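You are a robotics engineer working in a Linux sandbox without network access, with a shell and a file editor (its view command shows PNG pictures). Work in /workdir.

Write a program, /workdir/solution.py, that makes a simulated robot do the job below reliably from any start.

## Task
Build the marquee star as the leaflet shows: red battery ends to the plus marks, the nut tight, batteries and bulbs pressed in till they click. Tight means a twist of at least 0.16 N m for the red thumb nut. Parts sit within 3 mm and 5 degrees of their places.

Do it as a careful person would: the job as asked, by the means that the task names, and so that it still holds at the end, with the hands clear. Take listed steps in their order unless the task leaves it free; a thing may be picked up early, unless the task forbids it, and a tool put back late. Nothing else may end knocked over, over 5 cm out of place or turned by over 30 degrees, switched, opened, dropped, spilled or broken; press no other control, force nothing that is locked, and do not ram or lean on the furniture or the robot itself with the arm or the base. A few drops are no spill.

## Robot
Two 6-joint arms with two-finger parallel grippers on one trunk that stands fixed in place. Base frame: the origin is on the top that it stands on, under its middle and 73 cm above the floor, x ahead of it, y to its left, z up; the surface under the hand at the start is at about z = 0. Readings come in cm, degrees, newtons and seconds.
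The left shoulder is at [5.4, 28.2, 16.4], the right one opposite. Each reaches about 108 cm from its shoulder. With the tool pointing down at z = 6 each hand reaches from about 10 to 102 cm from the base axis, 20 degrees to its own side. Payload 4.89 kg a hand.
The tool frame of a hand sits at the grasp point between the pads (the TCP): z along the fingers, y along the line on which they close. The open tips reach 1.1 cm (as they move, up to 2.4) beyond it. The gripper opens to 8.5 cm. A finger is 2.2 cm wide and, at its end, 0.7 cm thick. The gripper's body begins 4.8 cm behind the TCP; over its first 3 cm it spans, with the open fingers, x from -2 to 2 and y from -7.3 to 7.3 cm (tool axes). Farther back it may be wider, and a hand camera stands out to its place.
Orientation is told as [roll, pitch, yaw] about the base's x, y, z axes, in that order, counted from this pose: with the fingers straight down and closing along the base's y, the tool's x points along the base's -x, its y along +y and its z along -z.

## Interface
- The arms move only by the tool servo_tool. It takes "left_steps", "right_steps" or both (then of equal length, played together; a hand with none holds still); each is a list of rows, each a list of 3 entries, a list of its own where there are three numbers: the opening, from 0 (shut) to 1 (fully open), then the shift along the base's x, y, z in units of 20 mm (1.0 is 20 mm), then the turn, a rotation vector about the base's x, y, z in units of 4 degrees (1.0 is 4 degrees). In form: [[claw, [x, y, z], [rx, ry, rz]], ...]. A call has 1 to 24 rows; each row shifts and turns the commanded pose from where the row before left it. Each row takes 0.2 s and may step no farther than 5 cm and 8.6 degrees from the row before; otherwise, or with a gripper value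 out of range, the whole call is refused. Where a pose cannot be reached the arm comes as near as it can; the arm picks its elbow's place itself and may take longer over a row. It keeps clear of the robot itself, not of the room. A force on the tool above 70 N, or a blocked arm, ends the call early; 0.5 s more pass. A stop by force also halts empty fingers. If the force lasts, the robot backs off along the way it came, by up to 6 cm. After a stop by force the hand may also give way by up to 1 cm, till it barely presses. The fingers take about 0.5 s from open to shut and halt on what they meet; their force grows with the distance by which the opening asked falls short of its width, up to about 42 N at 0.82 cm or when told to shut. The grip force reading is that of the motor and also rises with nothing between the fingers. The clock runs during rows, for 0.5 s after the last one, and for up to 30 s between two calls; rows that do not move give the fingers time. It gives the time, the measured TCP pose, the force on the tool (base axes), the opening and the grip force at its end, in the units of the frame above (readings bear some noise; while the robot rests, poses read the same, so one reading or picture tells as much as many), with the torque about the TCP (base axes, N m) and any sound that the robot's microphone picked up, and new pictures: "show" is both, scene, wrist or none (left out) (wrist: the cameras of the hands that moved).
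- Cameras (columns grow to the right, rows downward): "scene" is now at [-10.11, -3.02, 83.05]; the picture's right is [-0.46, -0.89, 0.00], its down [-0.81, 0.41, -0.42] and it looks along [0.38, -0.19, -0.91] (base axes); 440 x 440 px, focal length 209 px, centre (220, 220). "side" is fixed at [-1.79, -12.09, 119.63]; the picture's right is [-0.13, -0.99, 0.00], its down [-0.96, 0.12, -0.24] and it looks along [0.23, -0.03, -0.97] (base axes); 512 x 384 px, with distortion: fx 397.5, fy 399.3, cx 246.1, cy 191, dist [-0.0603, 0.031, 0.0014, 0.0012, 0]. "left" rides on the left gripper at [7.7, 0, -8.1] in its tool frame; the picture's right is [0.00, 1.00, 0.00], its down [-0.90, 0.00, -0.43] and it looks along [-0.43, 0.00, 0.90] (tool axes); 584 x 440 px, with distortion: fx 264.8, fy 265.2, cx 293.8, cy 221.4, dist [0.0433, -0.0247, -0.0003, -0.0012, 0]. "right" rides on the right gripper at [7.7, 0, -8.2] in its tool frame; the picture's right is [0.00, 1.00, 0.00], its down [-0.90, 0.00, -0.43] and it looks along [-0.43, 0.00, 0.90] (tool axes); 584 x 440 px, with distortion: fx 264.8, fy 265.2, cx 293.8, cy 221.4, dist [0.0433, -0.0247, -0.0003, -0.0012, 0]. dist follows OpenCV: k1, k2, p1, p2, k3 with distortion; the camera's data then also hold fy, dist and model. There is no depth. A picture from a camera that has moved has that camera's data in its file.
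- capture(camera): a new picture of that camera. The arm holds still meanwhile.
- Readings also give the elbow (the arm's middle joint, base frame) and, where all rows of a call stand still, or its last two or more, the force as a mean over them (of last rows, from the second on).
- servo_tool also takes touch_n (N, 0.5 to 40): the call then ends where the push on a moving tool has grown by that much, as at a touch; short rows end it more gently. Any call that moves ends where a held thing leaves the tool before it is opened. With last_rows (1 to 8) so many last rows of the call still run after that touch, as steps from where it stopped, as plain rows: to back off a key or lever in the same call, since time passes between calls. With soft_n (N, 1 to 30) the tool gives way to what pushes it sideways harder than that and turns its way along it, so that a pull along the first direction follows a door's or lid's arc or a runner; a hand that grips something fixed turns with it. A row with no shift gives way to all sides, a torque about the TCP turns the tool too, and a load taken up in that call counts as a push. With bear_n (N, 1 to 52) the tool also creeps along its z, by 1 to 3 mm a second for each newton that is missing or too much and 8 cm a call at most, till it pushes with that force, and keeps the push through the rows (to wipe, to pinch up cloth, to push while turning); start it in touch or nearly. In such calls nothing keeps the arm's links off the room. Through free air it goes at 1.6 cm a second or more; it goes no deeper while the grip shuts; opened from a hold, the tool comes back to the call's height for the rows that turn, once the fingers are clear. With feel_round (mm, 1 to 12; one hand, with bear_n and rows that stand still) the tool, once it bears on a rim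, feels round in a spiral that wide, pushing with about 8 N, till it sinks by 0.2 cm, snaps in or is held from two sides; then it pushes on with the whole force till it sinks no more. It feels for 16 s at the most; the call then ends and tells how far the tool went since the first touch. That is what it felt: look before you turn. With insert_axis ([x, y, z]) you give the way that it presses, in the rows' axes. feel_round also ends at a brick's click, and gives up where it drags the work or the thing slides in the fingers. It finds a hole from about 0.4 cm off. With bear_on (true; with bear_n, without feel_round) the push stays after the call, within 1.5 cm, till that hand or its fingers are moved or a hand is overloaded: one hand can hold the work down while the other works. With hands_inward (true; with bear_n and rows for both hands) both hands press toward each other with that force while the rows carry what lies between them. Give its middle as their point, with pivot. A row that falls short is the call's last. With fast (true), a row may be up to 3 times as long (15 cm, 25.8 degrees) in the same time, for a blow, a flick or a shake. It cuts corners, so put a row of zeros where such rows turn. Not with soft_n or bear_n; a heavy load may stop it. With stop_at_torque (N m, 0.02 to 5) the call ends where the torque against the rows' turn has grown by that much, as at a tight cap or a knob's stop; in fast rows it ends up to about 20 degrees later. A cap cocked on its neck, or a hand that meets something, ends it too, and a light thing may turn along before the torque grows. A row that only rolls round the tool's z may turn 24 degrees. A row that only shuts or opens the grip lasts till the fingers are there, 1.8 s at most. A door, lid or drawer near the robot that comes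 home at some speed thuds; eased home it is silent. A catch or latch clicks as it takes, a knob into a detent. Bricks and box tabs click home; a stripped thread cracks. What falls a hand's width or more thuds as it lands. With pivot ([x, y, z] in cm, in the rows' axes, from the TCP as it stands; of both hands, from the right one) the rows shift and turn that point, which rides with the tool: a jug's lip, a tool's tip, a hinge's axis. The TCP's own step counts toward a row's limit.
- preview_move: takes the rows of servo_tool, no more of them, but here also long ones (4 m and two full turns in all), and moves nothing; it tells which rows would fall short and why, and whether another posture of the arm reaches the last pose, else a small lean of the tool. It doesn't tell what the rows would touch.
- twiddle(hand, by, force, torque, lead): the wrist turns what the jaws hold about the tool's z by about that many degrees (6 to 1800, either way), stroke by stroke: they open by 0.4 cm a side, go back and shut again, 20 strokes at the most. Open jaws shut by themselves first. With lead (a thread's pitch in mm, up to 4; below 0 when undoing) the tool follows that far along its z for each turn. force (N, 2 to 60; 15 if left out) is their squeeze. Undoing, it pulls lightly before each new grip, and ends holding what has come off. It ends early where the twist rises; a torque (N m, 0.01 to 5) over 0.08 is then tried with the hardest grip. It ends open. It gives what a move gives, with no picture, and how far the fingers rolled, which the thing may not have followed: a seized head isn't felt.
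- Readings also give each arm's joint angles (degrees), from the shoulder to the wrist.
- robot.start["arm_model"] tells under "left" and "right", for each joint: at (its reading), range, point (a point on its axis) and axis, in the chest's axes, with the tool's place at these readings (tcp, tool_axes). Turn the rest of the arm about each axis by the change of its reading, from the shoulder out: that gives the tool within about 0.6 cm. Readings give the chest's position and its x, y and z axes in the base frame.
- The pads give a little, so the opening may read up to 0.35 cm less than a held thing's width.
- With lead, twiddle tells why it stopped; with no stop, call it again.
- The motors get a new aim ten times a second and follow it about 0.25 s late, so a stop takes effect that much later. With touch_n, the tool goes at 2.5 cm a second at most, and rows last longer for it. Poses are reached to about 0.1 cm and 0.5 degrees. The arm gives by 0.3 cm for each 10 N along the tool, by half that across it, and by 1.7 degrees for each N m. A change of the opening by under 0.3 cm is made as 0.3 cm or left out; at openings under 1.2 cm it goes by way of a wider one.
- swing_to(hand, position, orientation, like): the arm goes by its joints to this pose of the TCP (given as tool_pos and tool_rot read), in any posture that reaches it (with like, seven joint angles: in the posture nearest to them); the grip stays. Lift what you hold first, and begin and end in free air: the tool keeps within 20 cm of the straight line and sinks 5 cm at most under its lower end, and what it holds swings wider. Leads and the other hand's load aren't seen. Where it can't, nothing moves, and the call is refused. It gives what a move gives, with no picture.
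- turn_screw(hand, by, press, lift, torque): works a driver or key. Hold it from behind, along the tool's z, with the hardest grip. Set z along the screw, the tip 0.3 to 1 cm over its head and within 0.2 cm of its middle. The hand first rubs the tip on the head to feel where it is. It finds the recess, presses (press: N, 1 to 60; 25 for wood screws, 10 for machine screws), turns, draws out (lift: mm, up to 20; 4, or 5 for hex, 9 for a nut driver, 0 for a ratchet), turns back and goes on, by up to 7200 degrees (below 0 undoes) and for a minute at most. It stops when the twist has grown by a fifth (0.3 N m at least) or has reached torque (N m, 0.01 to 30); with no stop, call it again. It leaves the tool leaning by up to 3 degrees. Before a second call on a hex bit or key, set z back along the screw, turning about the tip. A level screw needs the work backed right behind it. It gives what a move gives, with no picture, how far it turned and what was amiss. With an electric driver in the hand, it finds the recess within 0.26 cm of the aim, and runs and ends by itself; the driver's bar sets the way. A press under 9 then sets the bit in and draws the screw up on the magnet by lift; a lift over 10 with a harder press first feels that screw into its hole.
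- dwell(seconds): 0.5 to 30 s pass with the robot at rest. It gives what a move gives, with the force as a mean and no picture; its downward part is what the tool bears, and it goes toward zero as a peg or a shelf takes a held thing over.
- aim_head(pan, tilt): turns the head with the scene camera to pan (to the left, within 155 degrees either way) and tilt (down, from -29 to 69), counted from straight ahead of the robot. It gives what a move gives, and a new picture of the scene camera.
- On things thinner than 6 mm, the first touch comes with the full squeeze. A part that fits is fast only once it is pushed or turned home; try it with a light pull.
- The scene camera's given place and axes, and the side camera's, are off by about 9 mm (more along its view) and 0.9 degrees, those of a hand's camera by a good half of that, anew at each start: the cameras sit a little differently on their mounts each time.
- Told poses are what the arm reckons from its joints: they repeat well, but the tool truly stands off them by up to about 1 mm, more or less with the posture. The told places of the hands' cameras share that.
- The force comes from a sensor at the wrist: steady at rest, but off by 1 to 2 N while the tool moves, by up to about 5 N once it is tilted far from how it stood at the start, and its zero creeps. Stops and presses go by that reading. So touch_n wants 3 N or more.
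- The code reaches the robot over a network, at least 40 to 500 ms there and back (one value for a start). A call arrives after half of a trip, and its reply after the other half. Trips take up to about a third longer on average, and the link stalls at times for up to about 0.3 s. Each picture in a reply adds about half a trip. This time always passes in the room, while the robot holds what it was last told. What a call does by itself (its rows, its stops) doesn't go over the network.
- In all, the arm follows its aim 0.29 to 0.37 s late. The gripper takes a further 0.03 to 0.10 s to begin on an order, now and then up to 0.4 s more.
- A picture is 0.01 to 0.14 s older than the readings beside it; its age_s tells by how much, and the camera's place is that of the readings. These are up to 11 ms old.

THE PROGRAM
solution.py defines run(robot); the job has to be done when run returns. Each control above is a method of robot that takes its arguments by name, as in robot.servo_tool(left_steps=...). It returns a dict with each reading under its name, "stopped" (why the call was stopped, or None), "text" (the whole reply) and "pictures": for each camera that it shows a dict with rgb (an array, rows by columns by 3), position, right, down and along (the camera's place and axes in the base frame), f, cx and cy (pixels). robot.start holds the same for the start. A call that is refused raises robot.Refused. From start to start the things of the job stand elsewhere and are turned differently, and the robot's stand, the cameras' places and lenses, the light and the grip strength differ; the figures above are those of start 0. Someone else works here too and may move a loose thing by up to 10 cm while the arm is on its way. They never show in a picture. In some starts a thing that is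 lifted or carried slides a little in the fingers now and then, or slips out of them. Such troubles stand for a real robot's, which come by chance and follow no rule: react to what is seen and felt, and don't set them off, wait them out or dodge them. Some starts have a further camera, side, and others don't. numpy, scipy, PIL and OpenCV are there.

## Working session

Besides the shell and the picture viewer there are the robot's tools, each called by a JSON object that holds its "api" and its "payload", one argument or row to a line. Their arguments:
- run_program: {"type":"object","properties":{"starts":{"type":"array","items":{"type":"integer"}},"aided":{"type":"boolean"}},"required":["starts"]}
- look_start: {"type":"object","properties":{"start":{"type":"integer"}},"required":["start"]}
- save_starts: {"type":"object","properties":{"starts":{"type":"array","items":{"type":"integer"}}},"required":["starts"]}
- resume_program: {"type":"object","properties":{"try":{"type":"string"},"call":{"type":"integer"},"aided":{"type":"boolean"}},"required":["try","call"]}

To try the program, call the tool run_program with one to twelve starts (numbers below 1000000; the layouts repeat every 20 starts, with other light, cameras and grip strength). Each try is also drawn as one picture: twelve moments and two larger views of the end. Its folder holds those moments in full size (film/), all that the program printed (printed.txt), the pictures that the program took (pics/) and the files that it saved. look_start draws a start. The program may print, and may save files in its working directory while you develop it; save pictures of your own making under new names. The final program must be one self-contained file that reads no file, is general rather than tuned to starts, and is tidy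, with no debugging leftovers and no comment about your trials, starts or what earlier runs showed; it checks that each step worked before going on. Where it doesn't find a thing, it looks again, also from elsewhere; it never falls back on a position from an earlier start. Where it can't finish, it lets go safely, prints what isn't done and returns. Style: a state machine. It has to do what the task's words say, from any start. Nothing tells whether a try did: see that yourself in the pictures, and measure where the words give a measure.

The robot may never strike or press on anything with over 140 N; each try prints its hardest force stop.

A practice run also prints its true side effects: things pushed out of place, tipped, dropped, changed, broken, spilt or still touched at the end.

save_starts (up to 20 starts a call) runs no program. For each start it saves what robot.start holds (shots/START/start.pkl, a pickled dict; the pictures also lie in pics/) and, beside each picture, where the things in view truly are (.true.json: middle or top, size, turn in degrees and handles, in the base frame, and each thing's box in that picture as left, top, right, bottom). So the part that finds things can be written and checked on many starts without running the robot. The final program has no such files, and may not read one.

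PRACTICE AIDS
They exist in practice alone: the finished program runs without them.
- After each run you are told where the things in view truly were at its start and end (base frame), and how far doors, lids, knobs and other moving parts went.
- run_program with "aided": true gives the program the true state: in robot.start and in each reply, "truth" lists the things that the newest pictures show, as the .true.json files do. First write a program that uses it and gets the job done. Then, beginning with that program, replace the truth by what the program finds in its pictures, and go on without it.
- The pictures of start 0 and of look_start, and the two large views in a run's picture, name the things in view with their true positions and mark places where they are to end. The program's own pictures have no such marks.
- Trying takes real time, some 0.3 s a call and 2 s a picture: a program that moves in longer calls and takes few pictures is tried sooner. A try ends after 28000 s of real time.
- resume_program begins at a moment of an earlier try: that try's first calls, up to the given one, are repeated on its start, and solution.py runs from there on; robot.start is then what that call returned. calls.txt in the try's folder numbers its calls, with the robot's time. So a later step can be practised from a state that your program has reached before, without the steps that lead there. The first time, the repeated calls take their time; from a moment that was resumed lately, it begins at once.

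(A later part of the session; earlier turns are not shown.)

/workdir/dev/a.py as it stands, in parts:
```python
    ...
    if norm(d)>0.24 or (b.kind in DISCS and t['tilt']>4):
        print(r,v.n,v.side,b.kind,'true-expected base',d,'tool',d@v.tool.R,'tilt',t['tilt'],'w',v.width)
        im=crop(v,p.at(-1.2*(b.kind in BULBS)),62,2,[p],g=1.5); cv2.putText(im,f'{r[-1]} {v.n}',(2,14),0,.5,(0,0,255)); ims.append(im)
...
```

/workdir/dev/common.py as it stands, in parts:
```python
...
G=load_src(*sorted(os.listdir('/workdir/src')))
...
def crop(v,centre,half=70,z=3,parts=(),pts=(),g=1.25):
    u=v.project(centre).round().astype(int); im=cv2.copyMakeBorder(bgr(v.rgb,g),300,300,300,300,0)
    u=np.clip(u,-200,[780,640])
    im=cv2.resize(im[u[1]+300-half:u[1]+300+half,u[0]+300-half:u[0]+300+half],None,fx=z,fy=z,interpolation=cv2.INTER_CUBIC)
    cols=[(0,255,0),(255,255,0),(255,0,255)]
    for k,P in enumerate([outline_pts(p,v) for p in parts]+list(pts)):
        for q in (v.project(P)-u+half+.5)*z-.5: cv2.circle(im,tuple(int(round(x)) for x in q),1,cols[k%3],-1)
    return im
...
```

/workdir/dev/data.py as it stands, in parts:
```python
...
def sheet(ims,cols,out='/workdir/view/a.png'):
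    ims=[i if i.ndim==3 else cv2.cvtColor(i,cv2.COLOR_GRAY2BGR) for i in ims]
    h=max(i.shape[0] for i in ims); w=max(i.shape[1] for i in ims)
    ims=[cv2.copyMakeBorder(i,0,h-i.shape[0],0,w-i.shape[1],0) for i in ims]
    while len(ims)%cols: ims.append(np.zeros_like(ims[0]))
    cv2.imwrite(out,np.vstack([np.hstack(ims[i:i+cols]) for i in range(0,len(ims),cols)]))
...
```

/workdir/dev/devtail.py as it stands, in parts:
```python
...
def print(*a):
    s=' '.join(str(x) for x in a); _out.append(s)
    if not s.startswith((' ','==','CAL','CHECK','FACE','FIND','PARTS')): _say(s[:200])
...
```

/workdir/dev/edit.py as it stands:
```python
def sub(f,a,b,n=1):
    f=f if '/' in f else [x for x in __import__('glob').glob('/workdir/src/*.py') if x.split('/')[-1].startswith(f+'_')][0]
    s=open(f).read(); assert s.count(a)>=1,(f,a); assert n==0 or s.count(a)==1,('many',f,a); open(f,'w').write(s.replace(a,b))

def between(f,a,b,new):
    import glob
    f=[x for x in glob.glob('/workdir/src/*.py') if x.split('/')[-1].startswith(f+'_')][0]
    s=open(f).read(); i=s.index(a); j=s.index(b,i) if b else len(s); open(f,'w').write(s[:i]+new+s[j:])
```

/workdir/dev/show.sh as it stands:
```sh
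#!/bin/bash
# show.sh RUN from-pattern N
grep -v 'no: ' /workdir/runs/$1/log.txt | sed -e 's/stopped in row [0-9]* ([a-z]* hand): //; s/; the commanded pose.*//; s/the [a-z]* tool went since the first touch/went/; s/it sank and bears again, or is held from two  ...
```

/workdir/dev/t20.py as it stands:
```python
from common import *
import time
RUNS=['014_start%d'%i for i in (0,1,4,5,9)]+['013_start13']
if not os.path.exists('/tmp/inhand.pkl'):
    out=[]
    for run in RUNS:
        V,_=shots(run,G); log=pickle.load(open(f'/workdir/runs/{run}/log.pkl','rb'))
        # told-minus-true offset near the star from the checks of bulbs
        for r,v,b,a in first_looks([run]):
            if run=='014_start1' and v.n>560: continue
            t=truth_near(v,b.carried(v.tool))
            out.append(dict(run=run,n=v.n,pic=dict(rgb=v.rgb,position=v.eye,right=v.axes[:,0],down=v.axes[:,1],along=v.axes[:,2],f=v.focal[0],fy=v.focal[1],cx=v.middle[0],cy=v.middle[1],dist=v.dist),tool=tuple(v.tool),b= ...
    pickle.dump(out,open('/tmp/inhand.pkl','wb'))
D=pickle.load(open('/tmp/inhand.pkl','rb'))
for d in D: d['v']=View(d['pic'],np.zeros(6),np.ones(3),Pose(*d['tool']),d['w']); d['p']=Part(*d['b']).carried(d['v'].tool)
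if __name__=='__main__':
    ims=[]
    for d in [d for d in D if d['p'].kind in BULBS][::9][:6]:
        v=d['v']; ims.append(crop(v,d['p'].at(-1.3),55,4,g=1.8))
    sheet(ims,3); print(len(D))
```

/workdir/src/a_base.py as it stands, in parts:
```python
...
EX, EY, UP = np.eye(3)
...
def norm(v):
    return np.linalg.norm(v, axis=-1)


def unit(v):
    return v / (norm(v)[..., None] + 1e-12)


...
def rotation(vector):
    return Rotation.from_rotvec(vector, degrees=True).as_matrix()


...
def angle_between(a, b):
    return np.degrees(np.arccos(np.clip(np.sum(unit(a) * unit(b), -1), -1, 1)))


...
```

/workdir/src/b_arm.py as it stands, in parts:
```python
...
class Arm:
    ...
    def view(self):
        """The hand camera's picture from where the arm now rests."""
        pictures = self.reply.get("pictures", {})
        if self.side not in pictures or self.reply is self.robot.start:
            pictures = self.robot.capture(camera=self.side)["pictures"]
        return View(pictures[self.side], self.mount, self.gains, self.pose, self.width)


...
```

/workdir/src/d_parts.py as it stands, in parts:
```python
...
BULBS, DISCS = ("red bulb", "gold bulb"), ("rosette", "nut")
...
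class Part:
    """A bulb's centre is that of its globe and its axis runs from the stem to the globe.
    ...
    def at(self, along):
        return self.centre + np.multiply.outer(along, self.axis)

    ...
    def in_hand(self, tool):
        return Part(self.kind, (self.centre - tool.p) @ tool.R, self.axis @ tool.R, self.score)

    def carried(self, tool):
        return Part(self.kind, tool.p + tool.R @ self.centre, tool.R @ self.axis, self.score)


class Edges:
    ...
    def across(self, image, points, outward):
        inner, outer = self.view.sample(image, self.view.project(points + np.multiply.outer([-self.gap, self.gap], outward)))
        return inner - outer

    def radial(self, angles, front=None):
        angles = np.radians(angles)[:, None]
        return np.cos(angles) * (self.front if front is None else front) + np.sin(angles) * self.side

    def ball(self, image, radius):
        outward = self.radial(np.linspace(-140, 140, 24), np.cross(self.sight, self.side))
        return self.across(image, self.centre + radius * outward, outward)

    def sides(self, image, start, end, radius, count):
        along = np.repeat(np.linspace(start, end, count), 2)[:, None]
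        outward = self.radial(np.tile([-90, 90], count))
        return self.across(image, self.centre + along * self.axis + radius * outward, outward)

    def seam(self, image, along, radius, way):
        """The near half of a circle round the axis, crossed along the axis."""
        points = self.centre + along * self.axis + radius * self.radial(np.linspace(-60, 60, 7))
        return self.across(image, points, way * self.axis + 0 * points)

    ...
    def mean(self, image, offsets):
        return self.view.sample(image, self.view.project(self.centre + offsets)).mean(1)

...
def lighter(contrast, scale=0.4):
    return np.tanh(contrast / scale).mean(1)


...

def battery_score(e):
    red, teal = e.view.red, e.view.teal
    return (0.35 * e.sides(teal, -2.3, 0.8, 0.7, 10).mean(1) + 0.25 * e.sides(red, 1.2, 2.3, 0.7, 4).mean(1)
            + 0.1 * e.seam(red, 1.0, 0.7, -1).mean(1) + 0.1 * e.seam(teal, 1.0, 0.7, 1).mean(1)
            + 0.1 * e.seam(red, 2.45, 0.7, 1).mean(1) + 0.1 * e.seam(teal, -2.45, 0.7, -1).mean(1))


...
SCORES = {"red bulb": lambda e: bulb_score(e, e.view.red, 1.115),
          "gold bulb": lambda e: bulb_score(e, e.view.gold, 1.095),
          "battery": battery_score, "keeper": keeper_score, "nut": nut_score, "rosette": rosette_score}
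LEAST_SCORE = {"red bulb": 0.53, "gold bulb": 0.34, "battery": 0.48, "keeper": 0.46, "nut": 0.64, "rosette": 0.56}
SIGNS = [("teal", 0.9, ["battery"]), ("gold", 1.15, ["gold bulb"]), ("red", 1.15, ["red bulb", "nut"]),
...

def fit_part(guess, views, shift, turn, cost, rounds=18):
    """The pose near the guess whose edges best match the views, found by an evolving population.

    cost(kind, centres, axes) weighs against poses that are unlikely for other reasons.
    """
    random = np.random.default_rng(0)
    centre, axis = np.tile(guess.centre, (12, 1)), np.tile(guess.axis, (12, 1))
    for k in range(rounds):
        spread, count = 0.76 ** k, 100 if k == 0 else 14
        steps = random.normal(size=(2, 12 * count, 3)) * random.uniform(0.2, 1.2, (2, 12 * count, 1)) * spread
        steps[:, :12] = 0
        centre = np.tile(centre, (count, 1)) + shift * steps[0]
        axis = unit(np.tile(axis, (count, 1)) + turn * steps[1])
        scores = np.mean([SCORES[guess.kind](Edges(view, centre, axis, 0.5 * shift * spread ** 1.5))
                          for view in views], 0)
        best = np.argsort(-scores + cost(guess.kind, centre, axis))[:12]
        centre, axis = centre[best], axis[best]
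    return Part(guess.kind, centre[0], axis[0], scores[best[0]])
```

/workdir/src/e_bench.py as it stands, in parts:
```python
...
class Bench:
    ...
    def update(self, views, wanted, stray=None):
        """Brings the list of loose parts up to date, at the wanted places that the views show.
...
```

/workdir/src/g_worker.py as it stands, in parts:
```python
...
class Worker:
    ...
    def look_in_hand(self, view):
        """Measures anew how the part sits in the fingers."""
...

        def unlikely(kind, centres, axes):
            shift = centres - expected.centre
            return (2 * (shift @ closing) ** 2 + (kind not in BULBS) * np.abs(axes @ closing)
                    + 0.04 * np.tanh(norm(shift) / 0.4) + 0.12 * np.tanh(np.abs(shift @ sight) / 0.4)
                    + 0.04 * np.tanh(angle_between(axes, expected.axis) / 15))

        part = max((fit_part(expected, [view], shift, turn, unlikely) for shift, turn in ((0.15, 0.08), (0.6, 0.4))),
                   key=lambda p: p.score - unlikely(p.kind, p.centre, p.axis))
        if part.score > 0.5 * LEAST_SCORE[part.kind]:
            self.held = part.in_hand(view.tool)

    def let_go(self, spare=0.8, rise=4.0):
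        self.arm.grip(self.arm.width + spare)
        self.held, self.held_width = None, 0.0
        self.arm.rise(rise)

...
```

```bash
cd /workdir && cat > dev/t21.py <<'E'
from t20 import *
B=[d for d in D if d['p'].kind in BULBS]
def sph(e,image,along,radius,angles):
    outward=e.radial(angles,np.cross(e.sight,e.side))
    return e.across(image,e.centre+along*e.axis+radius*outward,outward)
def edge(c,scale=0.25):
    c=np.abs(c).max(2); return (c/(c+scale)).mean(1)
def up(c,scale):
    return (c/(np.abs(c)+scale)).mean(1)
PAR=dict(g=1.115,c0=-1.06,c1=-1.5,cr=.84,sr=.485,tip=-3.2)
def terms(e,P=PAR):
    T=e.view.tones
    return dict(globe=edge(sph(e,T,0,P['g'],np.linspace(-50,50,11)),0.6),
      neck=up(e.seam(e.view.pale,P['c0'],P['cr'],1),0.8),
      collar=edge(e.sides(T,-1.2,-1.4,P['cr'],3),0.4),
      shoulder=edge(e.seam(T,P['c1'],P['cr'],-1),0.2),
      stem=edge(e.sides(T,-2.0,-3.1,P['sr'],7)),
      tip=edge(sph(e,T,P['tip'],P['sr'],np.linspace(120,240,9)),0.15))
def held_score(e):
    t=terms(e); return .25*t['globe']+.2*t['neck']+.1*t['collar']+.1*t['shoulder']+.2*t['stem']+.15*t['tip']
def fit(d,turn,shift=.4,w=0.0):
    v,p=d['v'],d['p']; closing=v.tool.R[:,1]
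    G['SCORES'][p.kind]=held_score
    def cost(k,c,a): return 1*((c-p.centre)@closing)**2+w*norm(c-p.centre)
    return fit_part(p,[v],shift,turn,cost)
if __name__=='__main__':
    ims=[]
    for d in B:
        v,p,t=d['v'],d['p'],d['t']; R=v.tool.R
        side=R[:,1]; out=unit(np.cross(side,UP)); out*=np.sign(out@(p.centre-v.eye)); M=np.array([out,side,UP])
        a=fit(d,0.0); b=fit(d,0.15)
        tc=np.array(t['centre'])
        print(d['run'][4:],d['n'],p.kind[:3],'true-exp',M@(tc-p.at(-1.2)),'tilt',t['tilt'],'| T',M@(a.at(-1.2)-tc),round(a.score,2),'| R',M@(b.at(-1.2)-tc),M[:2]@b.axis*57,round(b.score,2))
E
python dev/t21.py
```

```text
start0 241 red true-exp [ 0.07 -0.07 -0.17] tilt 1 | T [-0.17  0.02  0.19] 0.49 | R [-0.05  0.03  0.13] [2.35 6.83] 0.5
start0 272 red true-exp [-0.05 -0.08 -0.09] tilt 3 | T [-0.13  0.03  0.13] 0.44 | R [-0.66  0.03  0.22] [15.08  0.64] 0.45
start0 354 red true-exp [-0.04 -0.09  0.02] tilt 2 | T [-0.13  0.04  0.01] 0.44 | R [-0.58  0.04  0.05] [15.96  0.7 ] 0.45
start0 390 red true-exp [-0.11 -0.01 -0.02] tilt 1 | T [-0.19 -0.05  0.18] 0.45 | R [-0.06 -0.05  0.09] [3.16 0.52] 0.47
start0 472 red true-exp [ 0.22 -0.05 -0.08] tilt 1 | T [-0.09  0.    0.07] 0.46 | R [-0.05  0.    0.06] [0.27 0.28] 0.46
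start0 498 red true-exp [-0.07 -0.02 -0.01] tilt 2 | T [-0.05 -0.05  0.11] 0.46 | R [-0.06 -0.06  0.11] [0.31 1.85] 0.46
start0 527 red true-exp [-0.05 -0.08  0.05] tilt 2 | T [-0.21  0.01  0.12] 0.45 | R [-0.18  0.02  0.09] [0.52 1.62] 0.46
start0 553 red true-exp [-0.08 -0.06  0.04] tilt 1 | T [-0.18 -0.04  0.12] 0.46 | R [-0.07 -0.03  0.06] [2.36 1.09] 0.48
start0 602 red true-exp [ 0.07 -0.06 -0.08] tilt 1 | T [-0.   -0.04  0.06] 0.45 | R [-0.07 -0.03  0.1 ] [-0.55  0.36] 0.45
start0 627 red true-exp [ 0.33 -0.04 -0.21] tilt 1 | T [-0.22  0.    0.12] 0.45 | R [-0.63  0.02  0.17] [13.32  0.23] 0.43
start0 656 red true-exp [ 0.09 -0.12 -0.23] tilt 2 | T [-0.03  0.03  0.19] 0.45 | R [-0.1   0.03  0.22] [-0.77  0.39] 0.45
start0 701 red true-exp [-0.05 -0.03  0.01] tilt 1 | T [-0.21 -0.05  0.11] 0.42 | R [-0.21 -0.05  0.11] [0.36 0.94] 0.42
start0 729 red true-exp [ 0.23 -0.03 -0.27] tilt 1 | T [-0.15 -0.05  0.12] 0.44 | R [-0.11 -0.05  0.12] [0.69 0.93] 0.44
start0 755 gol true-exp [-0.12 -0.01 -0.15] tilt 2 | T [-0.03 -0.1   0.01] 0.47 | R [-0.45 -0.04  0.  ] [15.78 -5.2 ] 0.46
start0 793 gol true-exp [-0.17 -0.01  0.02] tilt 1 | T [-0.16 -0.06  0.14] 0.48 | R [-0.06 -0.07  0.08] [ 2.15 -0.08] 0.49
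start0 883 gol true-exp [-0.12 -0.03 -0.57] tilt 0 | T [-0.24 -0.02  0.24] 0.47 | R [-0.1  -0.02  0.16] [ 2.59 -0.11] 0.49
start0 910 gol true-exp [-0.13 -0.06  0.14] tilt 1 | T [-0.16 -0.03  0.05] 0.52 | R [-0.14 -0.03  0.03] [0.67 0.72] 0.52
start0 937 gol true-exp [-0.07 -0.02 -0.03] tilt 0 | T [-0.19 -0.01  0.14] 0.48 | R [-0.16 -0.01  0.13] [ 0.65 -0.12] 0.48
start0 974 gol true-exp [ 0.   -0.06 -0.03] tilt 1 | T [-0.11 -0.02  0.11] 0.48 | R [-0.04 -0.01  0.07] [0.56 0.56] 0.48
start0 1000 gol true-exp [-0.08 -0.07 -0.03] tilt 1 | T [-0.28 -0.02  0.17] 0.49 | R [-0.19 -0.02  0.13] [1.74 0.05] 0.5
start0 1041 gol true-exp [-0.13 -0.12  0.08] tilt 2 | T [0.06 0.02 0.02] 0.44 | R [ 0.09  0.03 -0.  ] [1.68 1.12] 0.46
start0 1060 gol true-exp [-0.07 -0.05 -0.39] tilt 0 | T [ 0.03 -0.01  0.06] 0.4 | R [-0.28 -0.03  0.08] [11.51 -0.01] 0.42
start0 1082 gol true-exp [-0.03 -0.13  0.03] tilt 1 | T [-0.03  0.04  0.07] 0.44 | R [-0.04  0.04  0.06] [1.68 1.05] 0.46
start1 234 red true-exp [-0.09  0.02 -0.06] tilt 1 | T [-0.24 -0.04  0.21] 0.52 | R [-0.22 -0.04  0.2 ] [0.69 1.  ] 0.52
start1 260 red true-exp [-0.05  0.01 -0.17] tilt 1 | T [ 0.04 -0.07  0.12] 0.46 | R [-0.37 -0.05  0.18] [12.34  0.82] 0.47
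start1 290 red true-exp [-0.02  0.06  0.  ] tilt 3 | T [-0.03 -0.12 -0.05] 0.46 | R [-0.45 -0.1   0.02] [12.07  0.75] 0.47
start1 321 red true-exp [-0.08 -0.05 -0.14] tilt 1 | T [-0.06 -0.02  0.11] 0.49 | R [ 0.01 -0.    0.07] [2.31 1.53] 0.52
start1 345 red true-exp [ 0.24 -0.01 -0.04] tilt 1 | T [-0.08 -0.03  0.1 ] 0.48 | R [ 0.04 -0.03  0.04] [1.8  0.42] 0.5
start1 372 red true-exp [-0.08  0.03  0.01] tilt 1 | T [-0.17 -0.05  0.12] 0.48 | R [-0.05 -0.05  0.06] [2.57 0.33] 0.5
start1 421 red true-exp [-0.1   0.01 -0.06] tilt 2 | T [-0.14 -0.05  0.17] 0.46 | R [-0.55 -0.07  0.22] [14.27 -0.03] 0.47
start1 464 red true-exp [-0.03  0.02 -0.04] tilt 1 | T [-0.19 -0.07  0.11] 0.44 | R [-0.05 -0.08  0.04] [ 2.23 -0.43] 0.46
start1 492 gol true-exp [-0.16  0.09  0.03] tilt 5 | T [-0.12  0.02  0.09] 0.35 | R [ 0.11  0.03 -0.04] [2.52 1.48] 0.47
start1 519 gol true-exp [-0.13 -0.05 -0.21] tilt 1 | T [ 0.16 -0.01  0.01] 0.47 | R [ 0.12 -0.01  0.03] [-0.37  1.43] 0.48
start4 193 red true-exp [-0.01  0.06 -0.07] tilt 4 | T [-0.51  0.12  0.24] 0.44 | R [-0.01  0.06 -0.02] [4.43 3.12] 0.5
start4 221 red true-exp [ 0.08  0.05 -0.06] tilt 0 | T [0.   0.02 0.11] 0.43 | R [0.02 0.02 0.11] [-0.31 -1.04] 0.43
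start5 203 red true-exp [-0.07  0.09 -0.09] tilt 1 | T [-0.12 -0.11  0.15] 0.54 | R [-0.1  -0.11  0.14] [0.85 0.38] 0.54
start5 232 red true-exp [ 0.05  0.06 -0.02] tilt 3 | T [ 0.04 -0.16 -0.01] 0.49 | R [-0.   -0.15  0.05] [-5.98  1.92] 0.48
start5 262 red true-exp [-0.1   0.14 -0.07] tilt 1 | T [-0.13 -0.2   0.09] 0.52 | R [ 0.01 -0.19  0.02] [2.46 0.77] 0.54
start5 288 red true-exp [-0.05  0.07  0.02] tilt 2 | T [-0.19 -0.16  0.13] 0.51 | R [-0.04 -0.16  0.04] [3.24 0.53] 0.52
start5 320 red true-exp [-0.14  0.09 -0.02] tilt 1 | T [-0.15 -0.16  0.11] 0.52 | R [-0.01 -0.15  0.03] [2.84 0.63] 0.53
start5 363 red true-exp [0.06 0.13 0.2 ] tilt 0 | T [-0.22 -0.22  0.03] 0.51 | R [-0.17 -0.21  0.  ] [1.52 0.59] 0.51
start5 410 gol true-exp [-0.19  0.09  0.06] tilt 1 | T [-0.13 -0.11  0.11] 0.53 | R [ 0.27 -0.1  -0.16] [ 2.06 -0.6 ] 0.53
start5 429 gol true-exp [-0.1   0.09  0.19] tilt 0 | T [-0.23 -0.15  0.09] 0.53 | R [-0.28 -0.15  0.11] [0.06 0.  ] 0.53
start5 455 gol true-exp [-0.23  0.17  0.06] tilt 1 | T [ 0.04 -0.23 -0.04] 0.54 | R [ 0.01 -0.23 -0.02] [-0.07  0.04] 0.54
start5 506 gol true-exp [-0.08  0.11  0.15] tilt 0 | T [ 0.04 -0.18 -0.02] 0.51 | R [-0.03 -0.18 -0.02] [2.52 0.98] 0.52
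start5 548 gol true-exp [-0.27  0.04  0.05] tilt 1 | T [ 0.03 -0.06  0.08] 0.54 | R [ 0.07 -0.07  0.04] [ 1.91 -0.47] 0.55
start5 589 gol true-exp [-0.08  0.05  0.19] tilt 0 | T [ 0.08 -0.15 -0.1 ] 0.57 | R [ 0.14 -0.14 -0.13] [1.46 1.03] 0.58
start9 300 red true-exp [-0.02  0.03 -0.16] tilt 3 | T [-0.35 -0.07  0.36] 0.5 | R [-0.28 -0.07  0.31] [2.6  0.03] 0.51
start9 348 red true-exp [ 0.02  0.06 -0.11] tilt 1 | T [-0.17 -0.09  0.19] 0.48 | R [-0.06 -0.08  0.14] [1.42 0.99] 0.49
start9 389 red true-exp [0.01 0.02 0.04] tilt 0 | T [-0.2  -0.06  0.16] 0.51 | R [-0.12 -0.05  0.11] [1.67 0.77] 0.53
start9 413 red true-exp [ 0.06  0.1  -0.08] tilt 1 | T [-0.24 -0.14  0.26] 0.5 | R [-0.08 -0.13  0.18] [2.77 0.79] 0.52
start9 440 red true-exp [-0.08  0.02 -0.08] tilt 1 | T [-0.14 -0.06  0.2 ] 0.49 | R [-0.02 -0.05  0.13] [2.39 0.34] 0.5
start9 487 red true-exp [-0.05  0.04 -0.03] tilt 1 | T [-0.21 -0.12  0.21] 0.5 | R [-0.04 -0.11  0.11] [2.58 0.54] 0.51
start9 520 red true-exp [-0.08 -0.    0.04] tilt 1 | T [-0.1  -0.09  0.1 ] 0.44 | R [-0.04 -0.09  0.11] [-3.06  2.23] 0.46
start9 549 red true-exp [-0.1   0.06 -0.09] tilt 1 | T [-0.14 -0.14  0.23] 0.44 | R [-0.11 -0.14  0.21] [2.52 1.9 ] 0.46
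start9 580 gol true-exp [-0.26  0.    0.  ] tilt 2 | T [-0.17 -0.02  0.18] 0.44 | R [-0.25 -0.03  0.2 ] [0.21 1.95] 0.46
start9 608 gol true-exp [-0.16  0.08  0.  ] tilt 1 | T [-0.08 -0.13  0.16] 0.51 | R [ 0.01 -0.12  0.11] [1.23 0.95] 0.52
start9 639 gol true-exp [-0.04  0.08 -0.07] tilt 2 | T [-0.09 -0.08  0.13] 0.48 | R [-0.03 -0.08  0.09] [ 1.1  -0.93] 0.48
start9 666 gol true-exp [-0.07  0.08 -0.14] tilt 1 | T [-0.1  -0.13  0.15] 0.48 | R [-0.01 -0.12  0.09] [2.53 0.03] 0.49
start9 737 gol true-exp [-0.27  0.07  0.09] tilt 0 | T [-0.09 -0.07  0.14] 0.52 | R [-0.02 -0.07  0.1 ] [ 1.43 -0.55] 0.53
start9 763 gol true-exp [-0.07  0.04 -0.09] tilt 2 | T [-0.05 -0.07  0.16] 0.54 | R [-0.03 -0.08  0.14] [1.33 0.75] 0.54
start13 204 red true-exp [ 0.06 -0.05  0.  ] tilt 3 | T [-0.55 -0.06  0.18] 0.46 | R [-0.47 -0.05  0.16] [2.64 7.76] 0.49
start13 233 red true-exp [ 0.02 -0.1  -0.07] tilt 1 | T [-0.34  0.12  0.14] 0.47 | R [-0.24  0.12  0.08] [1.26 0.49] 0.48
start13 276 red true-exp [-0.07 -0.09  0.07] tilt 2 | T [-0.57 -0.04  0.26] 0.45 | R [ 0.03 -0.02 -0.12] [4.47 9.25] 0.47
```

```bash
cd /workdir && cat > dev/t22.py <<'E'
from t21 import *
import t21
def fit2(v,p):
    closing=v.tool.R[:,1]; sight=unit(p.centre-v.eye)
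    G['SCORES'][p.kind]=held_score
    def unlikely(k,c,a):
        s=c-p.centre
        return (s@closing)**2+0.02*np.tanh(norm(s)/0.4)+0.05*np.tanh(((s@sight)/0.5)**2)+0.07*np.tanh((angle_between(a,p.axis)/9)**2)
    return max((fit_part(p,[v],sh,tu,unlikely) for sh,tu in ((.35,.04),(.5,.45))),key=lambda q:q.score-unlikely(0,q.centre,q.axis))
def errs(par):
    PAR.update(par); E=[]
    for d in B:
        v,p,t=d['v'],d['p'],d['t']; R=v.tool.R
        side=R[:,1]; out=unit(np.cross(side,UP)); out*=np.sign(out@(p.centre-v.eye)); M=np.array([out,side,UP])
        a=fit2(v,p); tc=np.array(t['centre']); d['a']=a
        E.append(np.r_[M@(a.at(-1.2)-tc),M[:2]@a.axis*57,a.score,M@(p.at(-1.2)-tc)])
    E=np.array(E); print(par,'mean',E.mean(0),'sd',E.std(0),'max',np.abs(E[:,:5]).max(0),'min s',E[:,5].min().round(2))
errs({})
errs(dict(g=1.15,tip=-3.15))
errs(dict(g=1.15,tip=-3.25,c0=-1.1,c1=-1.55))
errs(dict(g=1.15,tip=-3.2,c0=-1.1,c1=-1.55,cr=.86))
errs(dict(g=1.15,tip=-3.15,c0=-1.1,c1=-1.55,cr=.86))
for ang,ax in ((15,1),(-15,1),(30,1),(-30,1),(50,1),(12,0),(25,0)):
    out=[]
    for d in B[::4]:
        v,p=d['v'],d['p']; k=v.tool.R[:,1] if ax else unit(np.cross(v.tool.R[:,1],p.axis))
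        q=Part(p.kind,p.centre,rotation(ang*k)@p.axis); a=fit2(v,q); out.append(angle_between(a.axis,p.axis))
    print(ang,ax,np.round(out))
E
time python dev/t22.py
```

```text
{} mean [-0.   -0.06  0.05  1.33  0.86  0.49  0.05 -0.01  0.04] sd [0.09 0.07 0.08 1.02 2.   0.03 0.11 0.07 0.13] max [0.3  0.23 0.26 3.09 9.05] min s 0.41
{'g': 1.15, 'tip': -3.15} mean [-0.   -0.06  0.03  2.04  0.89  0.49  0.05 -0.01  0.04] sd [0.1  0.07 0.08 1.22 1.91 0.04 0.11 0.07 0.13] max [0.27 0.23 0.22 4.45 9.47] min s 0.41
{'g': 1.15, 'tip': -3.25, 'c0': -1.1, 'c1': -1.55} mean [ 0.06 -0.05  0.04  1.28  0.9   0.48  0.05 -0.01  0.04] sd [0.09 0.07 0.07 0.93 1.85 0.03 0.11 0.07 0.13] max [0.26 0.22 0.2  3.15 8.24] min s 0.41
{'g': 1.15, 'tip': -3.2, 'c0': -1.1, 'c1': -1.55, 'cr': 0.86} mean [ 0.06 -0.05  0.04  2.09  0.9   0.48  0.05 -0.01  0.04] sd [0.1  0.07 0.07 1.26 1.9  0.04 0.11 0.07 0.13] max [0.25 0.23 0.2  4.14 8.69] min s 0.41
{'g': 1.15, 'tip': -3.15, 'c0': -1.1, 'c1': -1.55, 'cr': 0.86} mean [ 0.03 -0.06  0.04  2.76  0.96  0.47  0.05 -0.01  0.04] sd [0.1  0.07 0.07 1.62 1.9  0.03 0.11 0.07 0.13] max [0.23 0.22 0.21 5.69 8.46] min s 0.4
15 1 [17. 15. 18. 18. 11. 17. 15. 16. 15. 13.  7. 14. 17.  8. 16.  7.]
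-15 1 [ 5. 14. 13. 13. 13. 14. 13.  6. 14. 16.  6. 12. 13. 13. 12. 12.]
30 1 [27. 27. 21. 27.  5. 27. 17. 25. 24. 27. 30.  6. 22. 25. 25. 29.]
-30 1 [34. 43. 31. 54. 11. 81.  6. 40. 26. 17. 10.  6. 13. 42.  6.  5.]
50 1 [50. 50. 51. 49. 50. 49. 51. 50. 50. 50. 50. 51. 50. 49. 49. 50.]
12 0 [ 4. 44. 11. 83.  5. 89. 17.  6.  5.  9.  6.  6. 16.  5. 12.  5.]
25 0 [ 5. 42. 26. 83. 24. 89. 29. 20.  3.  8. 77.  6. 23. 30.  4. 27.]
real	0m40.998s
user	0m40.236s
sys	0m0.360s
```

```bash
cd /workdir && cat > dev/e.py <<'E'
from edit import *
sub('d','''    def ball(self, image, radius):
        outward = self.radial(np.linspace(-140, 140, 24), np.cross(self.sight, self.side))
        return self.across(image, self.centre + radius * outward, outward)
''','''    def ball(self, image, radius, along=0.0, arc=(-140, 140, 24)):
        """An arc of a ball's outline; its angles count from the side to which the axis points."""
        outward = self.radial(np.linspace(*arc), np.cross(self.sight, self.side))
        return self.across(image, self.centre + along * self.axis + radius * outward, outward)
''')
sub('d','''def battery_score(e):''','''def held_bulb_score(e):
    """Between the fingers a bulb is in shade and its stem may be lighter or darker than what lies behind."""
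    def sharp(contrast, scale):
        size = np.abs(contrast).max(2)
        return (size / (size + scale)).mean(1)

    tones = e.view.tones
    return (0.25 * sharp(e.ball(tones, 1.115, 0, (-50, 50, 11)), 0.6) + 0.15 * lighter(e.seam(e.view.pale, -1.06, 0.84, 1), 1.3)
            + 0.1 * sharp(e.sides(tones, -1.2, -1.4, 0.84, 3), 0.4) + 0.1 * sharp(e.seam(tones, -1.5, 0.84, -1), 0.2)
            + 0.2 * sharp(e.sides(tones, -2.0, -3.1, 0.485, 7), 0.25)
            + 0.15 * sharp(e.ball(tones, 0.485, -3.22, (120, 240, 9)), 0.15))


def battery_score(e):''')
sub('d','''LEAST_SCORE = {''','''HELD_SCORES = {**SCORES, "red bulb": held_bulb_score, "gold bulb": held_bulb_score}
LEAST_SCORE = {''')
sub('d','def fit_part(guess, views, shift, turn, cost, rounds=18):','def fit_part(guess, views, shift, turn, cost, rounds=18, scoring=SCORES):')
sub('d','np.mean([SCORES[guess.kind](','np.mean([scoring[guess.kind](')
between('g','        def unlikely(kind, centres, axes):','    def let_go','''        def unlikely(kind, centres, axes):
            shift = centres - expected.centre
            return ((shift @ closing) ** 2 + 0.02 * np.tanh(norm(shift) / 0.4) + 0.06 * np.tanh((shift @ sight / 0.5) ** 2)
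                    + 0.01 * (angle_between(axes, expected.axis) / 3) ** 2)

        part = max((fit_part(expected, [view], shift, 0.05, unlikely, scoring=HELD_SCORES) for shift in (0.2, 0.6)),
                   key=lambda p: p.score - unlikely(p.kind, p.centre, p.axis))
        if part.score > 0.3:
            self.held = part.in_hand(view.tool)

''')
E
python dev/e.py; cat > dev/t22.py <<'E'
from t20 import *
E={}
class W(Worker):
    def __init__(s): pass
    def check_hold(s): pass
ims=[]
for d in D:
    v,p,t=d['v'],d['p'],d['t']; R=v.tool.R
    if t is None: continue
    side=R[:,1]; out=unit(np.cross(side,UP)); out*=np.sign(out@(p.centre-v.eye)); M=np.array([out,side,UP])
    w=W(); w.held=p.in_hand(v.tool); w.look_in_hand(v); a=w.held.carried(v.tool); tc=np.array(t['centre']); k=-1.2*(p.kind in BULBS)
    e=np.r_[M@(a.at(k)-tc),angle_between(a.axis,p.axis),a.score,M@(p.at(k)-tc)]
    if p.kind in BULBS: E.setdefault('b',[]).append(e)
    else: print(d['run'][4:],d['n'],p.kind,e,t.get('tilt'),t['yaw']); ims.append(crop(v,p.centre,60,2,[p,a],g=1.5))
E=np.array(E['b']);print('mean',E.mean(0),'sd',E.std(0),'max',np.abs(E).max(0),'min s',E[:,4].min())
sheet(ims,7)
E
python dev/t22.py
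```

```text
start0 53 battery [-0.01  0.01 -0.24  1.7   0.61 -0.01  0.06 -0.02] 10 -90.0
start0 93 battery [-0.08 -0.07 -0.27  0.38  0.63 -0.14  0.03 -0.05] 109 -90.0
start0 117 keeper [-0.09  0.05 -0.06  2.35  0.61 -0.06 -0.06 -0.08] 0 -90.0
start0 175 rosette [-0.08  0.02  0.19  3.33  0.52 -0.07  0.02  0.19] 4 -109.0
start0 195 nut [-0.03  0.01 -0.01  1.18  0.62 -0.05 -0.03 -0.18] 2 -37.0
start1 42 battery [ 0.1  -0.08 -0.26  1.69  0.61 -0.06 -0.01 -0.05] 1 -90.0
start1 106 battery [ 0.02  0.02 -0.22  0.5   0.62 -0.11  0.04 -0.03] 12 -90.0
start1 130 keeper [-0.12 -0.03 -0.12  3.66  0.6  -0.1   0.   -0.13] 0 -90.0
start1 191 rosette [ 0.01 -0.08  0.04  1.11  0.59  0.08  0.05 -0.06] 1 49.0
start1 209 nut [ 0.   -0.06 -0.03  2.79  0.68 -0.02 -0.01  0.01] 4 171.0
start4 41 battery [ 0.05 -0.02 -0.27  2.34  0.63  0.03 -0.01  0.01] 86 -90.0
start4 66 battery [-0.01 -0.01 -0.28  2.19  0.68  0.06 -0.01  0.01] 3 -90.0
start4 90 keeper [ 0.05 -0.05 -0.12  3.09  0.62  0.11 -0.03 -0.1 ] 0 -90.0
start4 146 rosette [ 0.08 -0.01  0.16  4.82  0.61  0.15  0.04  0.18] 6 -122.0
start4 166 nut [ 0.08  0.03  0.02  1.26  0.64  0.09  0.02 -0.02] 2 52.0
start5 49 battery [ 0.14 -0.13 -0.37  2.73  0.63 -0.04 -0.07 -0.13] 18 -90.0
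start5 74 battery [-0.04 -0.08 -0.04  0.    0.   -0.04 -0.08 -0.04] 18 -90.0
start5 98 keeper [-0.19 -0.02 -0.22  3.58  0.57 -0.17  0.01 -0.22] 0 -90.0
start5 158 rosette [-0.17 -0.05  0.11  3.67  0.64 -0.05  0.02 -0.03] 2 -172.0
start5 178 nut [-0.03 -0.17 -0.02  0.46  0.72 -0.09 -0.11  0.  ] 4 9.0
start9 94 battery [ 0.06 -0.12 -0.28  1.77  0.61 -0.16 -0.09 -0.04] 79 -90.0
start9 175 battery [ 0.11  0.04 -0.29  0.94  0.63  0.03 -0.03 -0.02] 11 -90.0
start9 205 keeper [-0.12  0.07 -0.07  2.41  0.67 -0.1  -0.01 -0.1 ] 1 -90.0
start9 255 rosette [-0.06 -0.    0.11  8.15  0.76 -0.03 -0.03  0.02] 5 -20.0
start9 273 nut [ 0.02  0.07 -0.05  5.08  0.58  0.09  0.02  0.18] 10 61.0
start13 182 nut [-0.13  0.13  0.01  1.18  0.62 -0.08  0.04  0.04] 0 160.0
mean [ 0.   -0.06  0.05  1.54  0.47  0.05 -0.01  0.04] sd [0.1  0.07 0.08 0.79 0.04 0.11 0.07 0.13] max [0.3  0.22 0.25 5.25 0.57 0.33 0.17 0.57] min s 0.3873087465763092
```

View /workdir/view/a.png

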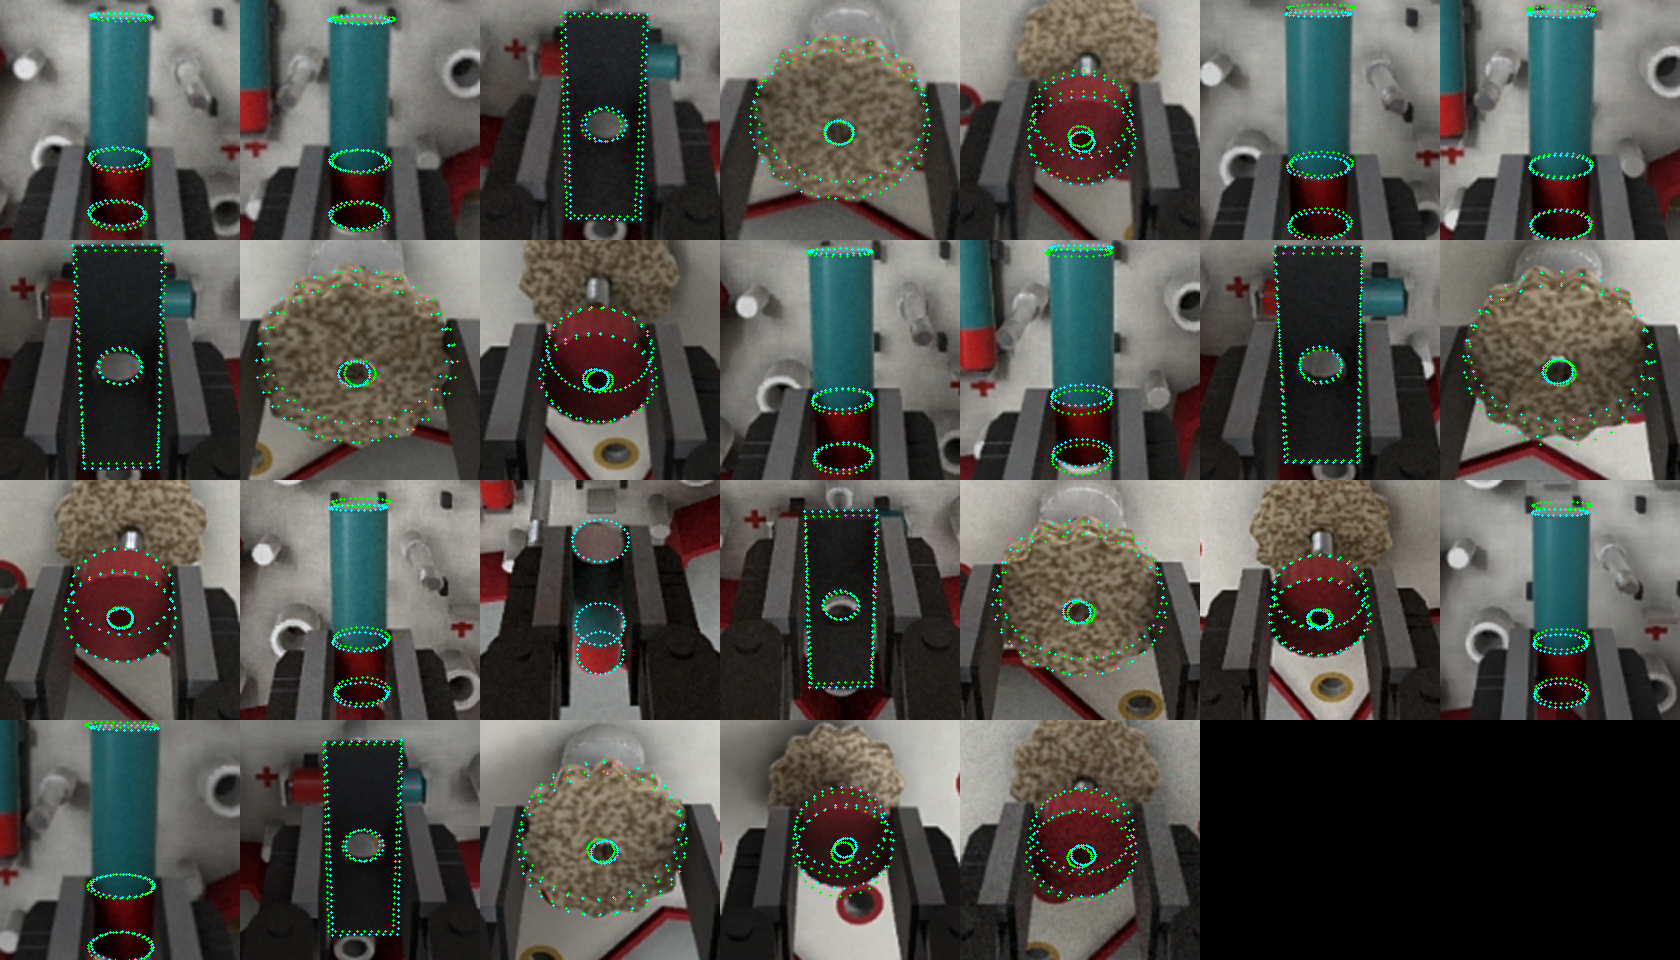

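```bash
cd /workdir && dev/show.sh 014_start4 'red bulb 2:fit' 24 170; echo ......; dev/show.sh 014_start1 'gold bulb 2:fit' 28 170; echo .....; dev/show.sh 014_start2 'rosette:locate' 30 170
```

```text
......
== gold bulb 2:fit [516 1259.4]
  inhand [519] [-0.4  -0.    1.81] [-0.56 -0.   -0.83] moved [0. 0. 0.] 0.0 s 0.7 lean,yaw 34.0 -90.0 true [35.9, -30.9, 7.4] err [ 0.05 -0.13  0.21] tilt 1 yaw 105.0 z [
  TRACK 1 [-0.07 -0.05 -0.15] 0.07 [-0.09 -0.05  0.06] -0.27
    [521 1271.0] feel [35.92, -29.77, 7.97] F [0.2, -1.2, 0.1] w 2.21 touch
    [522 1289.1] round [36.42, -29.56, 6.73] F [-9.0, -5.6, 8.8] w 2.21 went: [0.52, 0.25, -0.02]
    [523 1290.2] feel [36.4, -29.57, 6.75] F [-1.0, -1.0, 2.0] w 2.21 touch
    [524 1291.3] grip [36.4, -29.55, 6.71] F [-0.3, -0.6, 0.8] w 3.0 
== gold bulb 2:secure [525 1293.5]
    [528 1299.2] feel [35.99, -31.08, 8.84] F [-0.9, -1.1, 2.1] w 0.0 touch
    [529 1300.7] {'bear_n': 14} [35.97, -31.13, 8.79] F [-1.3, 0.7, 14.8] w 0.0 
    [530 1302.2] {'bear_n': 21} [36.0, -31.15, 8.79] F [-3.4, 0.8, 20.3] w 0.0 
    [531 1303.7] {'bear_n': 27} [35.94, -31.17, 8.68] F [-5.0, 3.1, 26.4] w 0.0 heard: snap
== gold bulb 2:check [532 1305.6]
  TRACK 1 [-0.05 -0.23  0.38] 0.23 [-0.14 -0.27  0.06] 0.11
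CHECK gold bulb 2 [ 3.32 -8.6   4.92] [0.1  0.07 0.99] 0.32912892
gold bulb 2: the gold bulb is not seen in its place
== gold bulb 2:recover [541 1311.4]
    [542 1312.7] grip [28.58, -30.55, 14.71] F [-0.7, -1.4, 1.1] w 0.8 
  TRACK 1 [-0.01  0.04 -0.04] 0.04 [-0.15 -0.24  0.06] 0.07
CHECK gold bulb 2 [ 3.34 -8.62  5.01] [0.09 0.07 0.99] 0.3161524
== gold bulb 2:locate [546 1317.8]
== gold bulb 2:search [546 1317.8]
PARTS ['gol', 'gol', 'gol']
== gold bulb 2:locate [552 1328.2]
== gold bulb 2:search [552 1328.2]
PARTS ['gol', 'gol', 'gol', 'gol']
== gold bulb 2:locate [574 1360.4]
  part [ 36.4  -30.98   5.12] [-0.37  0.85  0.37] 0.46 true [36.4, -30.9, 4.0] err [ 0.44 -1.1   0.67] tilt 0 yaw 108.0 z [1.6, 6.4]
== gold bulb 2:take [585 1373.9]
.....
== rosette:locate [170 351.9]
  part [52.17 -3.35  1.5 ] [-0.09 -0.01  1.  ] 0.75 true [52.1, -3.3, 1.4] err [ 0.07 -0.05  0.1 ] tilt 0 yaw 136.0 z [0.9, 1.8]
== rosette:take [173 359.8]
    [177 370.1] feel [52.32, -3.29, 3.36] F [-0.7, 0.0, 0.5] w 5.65 
    [178 371.5] grip [52.32, -3.29, 3.36] F [-0.6, -0.1, 0.7] w 0.0 
rosette: the fingers did not close on the rosette as expected
== rosette:recover [178 371.5]
    [179 372.8] grip [52.32, -3.29, 3.36] F [-0.8, -0.3, 0.6] w 0.8 
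== rosette:locate [180 375.6]
== rosette:search [180 375.6]
PARTS ['gol', 'gol', 'gol', 'gol', 'gol', 'nut', 'red', 'red', 'red', 'red', 'red', 'ros']
== rosette:locate [186 383.8]
  part [59.64 -1.32  1.47] [-0.11  0.    0.99] 0.74 true [59.5, -1.3, 1.4] err [ 0.14 -0.02  0.07] tilt 0 yaw 138.0 z [0.9, 1.8]
== rosette:take [190 395.9]
    [195 408.1] feel [59.56, -1.41, 3.31] F [-0.6, -0.2, 0.4] w 5.61 
    [196 410.0] grip [59.55, -1.42, 3.32] F [-0.5, 0.0, 0.8] w 4.07 
== rosette:fit [197 412.2]
  inhand [199] [ 0.04 -0.02  1.95] [ 0.05 -0.01 -1.  ] moved [ 0.04 -0.02  0.04] 3.6 s 0.47 lean,yaw 6.0 15.0 true [32.9, -32.3, 8.8] err [ 0.15 -0.06 -0.03] tilt 6 yaw -
  TRACK 8 [-0.04  0.01  0.01] 0.22 [-0.12 -0.21  0.03] 0.18
    [201 422.1] feel [33.24, -32.2, 9.45] F [0.5, 0.1, 0.4] w 4.07 touch
    [202 425.9] round [33.26, -32.16, 7.43] F [0.0, 0.4, 2.1] w 4.07 went: [-0.04, 0.05, -1.96] | sank|held
    [203 426.9] feel [33.26, -32.16, 7.44] F [-0.2, -0.3, 0.6] w 4.07 
    [204 428.1] grip [33.26, -32.16, 7.43] F [-0.6, -0.2, 0.3] w 4.56 
== rosette:secure [205 430.4]
== rosette:check [205 430.4]
  TRACK 20 [-0.01 -0.02 -0.03] 0.81 [-0.13 -0.23  0.03] 0.14
CHECK rosette [-0.01 -0.08  5.13] [-0.09  0.02  1.  ] 0.37552255
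rosette: the rosette is not seen in its place
== rosette:recover [208 434.8]
    [209 436.3] grip [39.9, -35.08, 15.07] F [-0.6, -0.1, 0.2] w 4.77 
  TRACK 20 [ 0.01  0.   -0.01] 0.78 [-0.12 -0.22  0.03] 0.13
```

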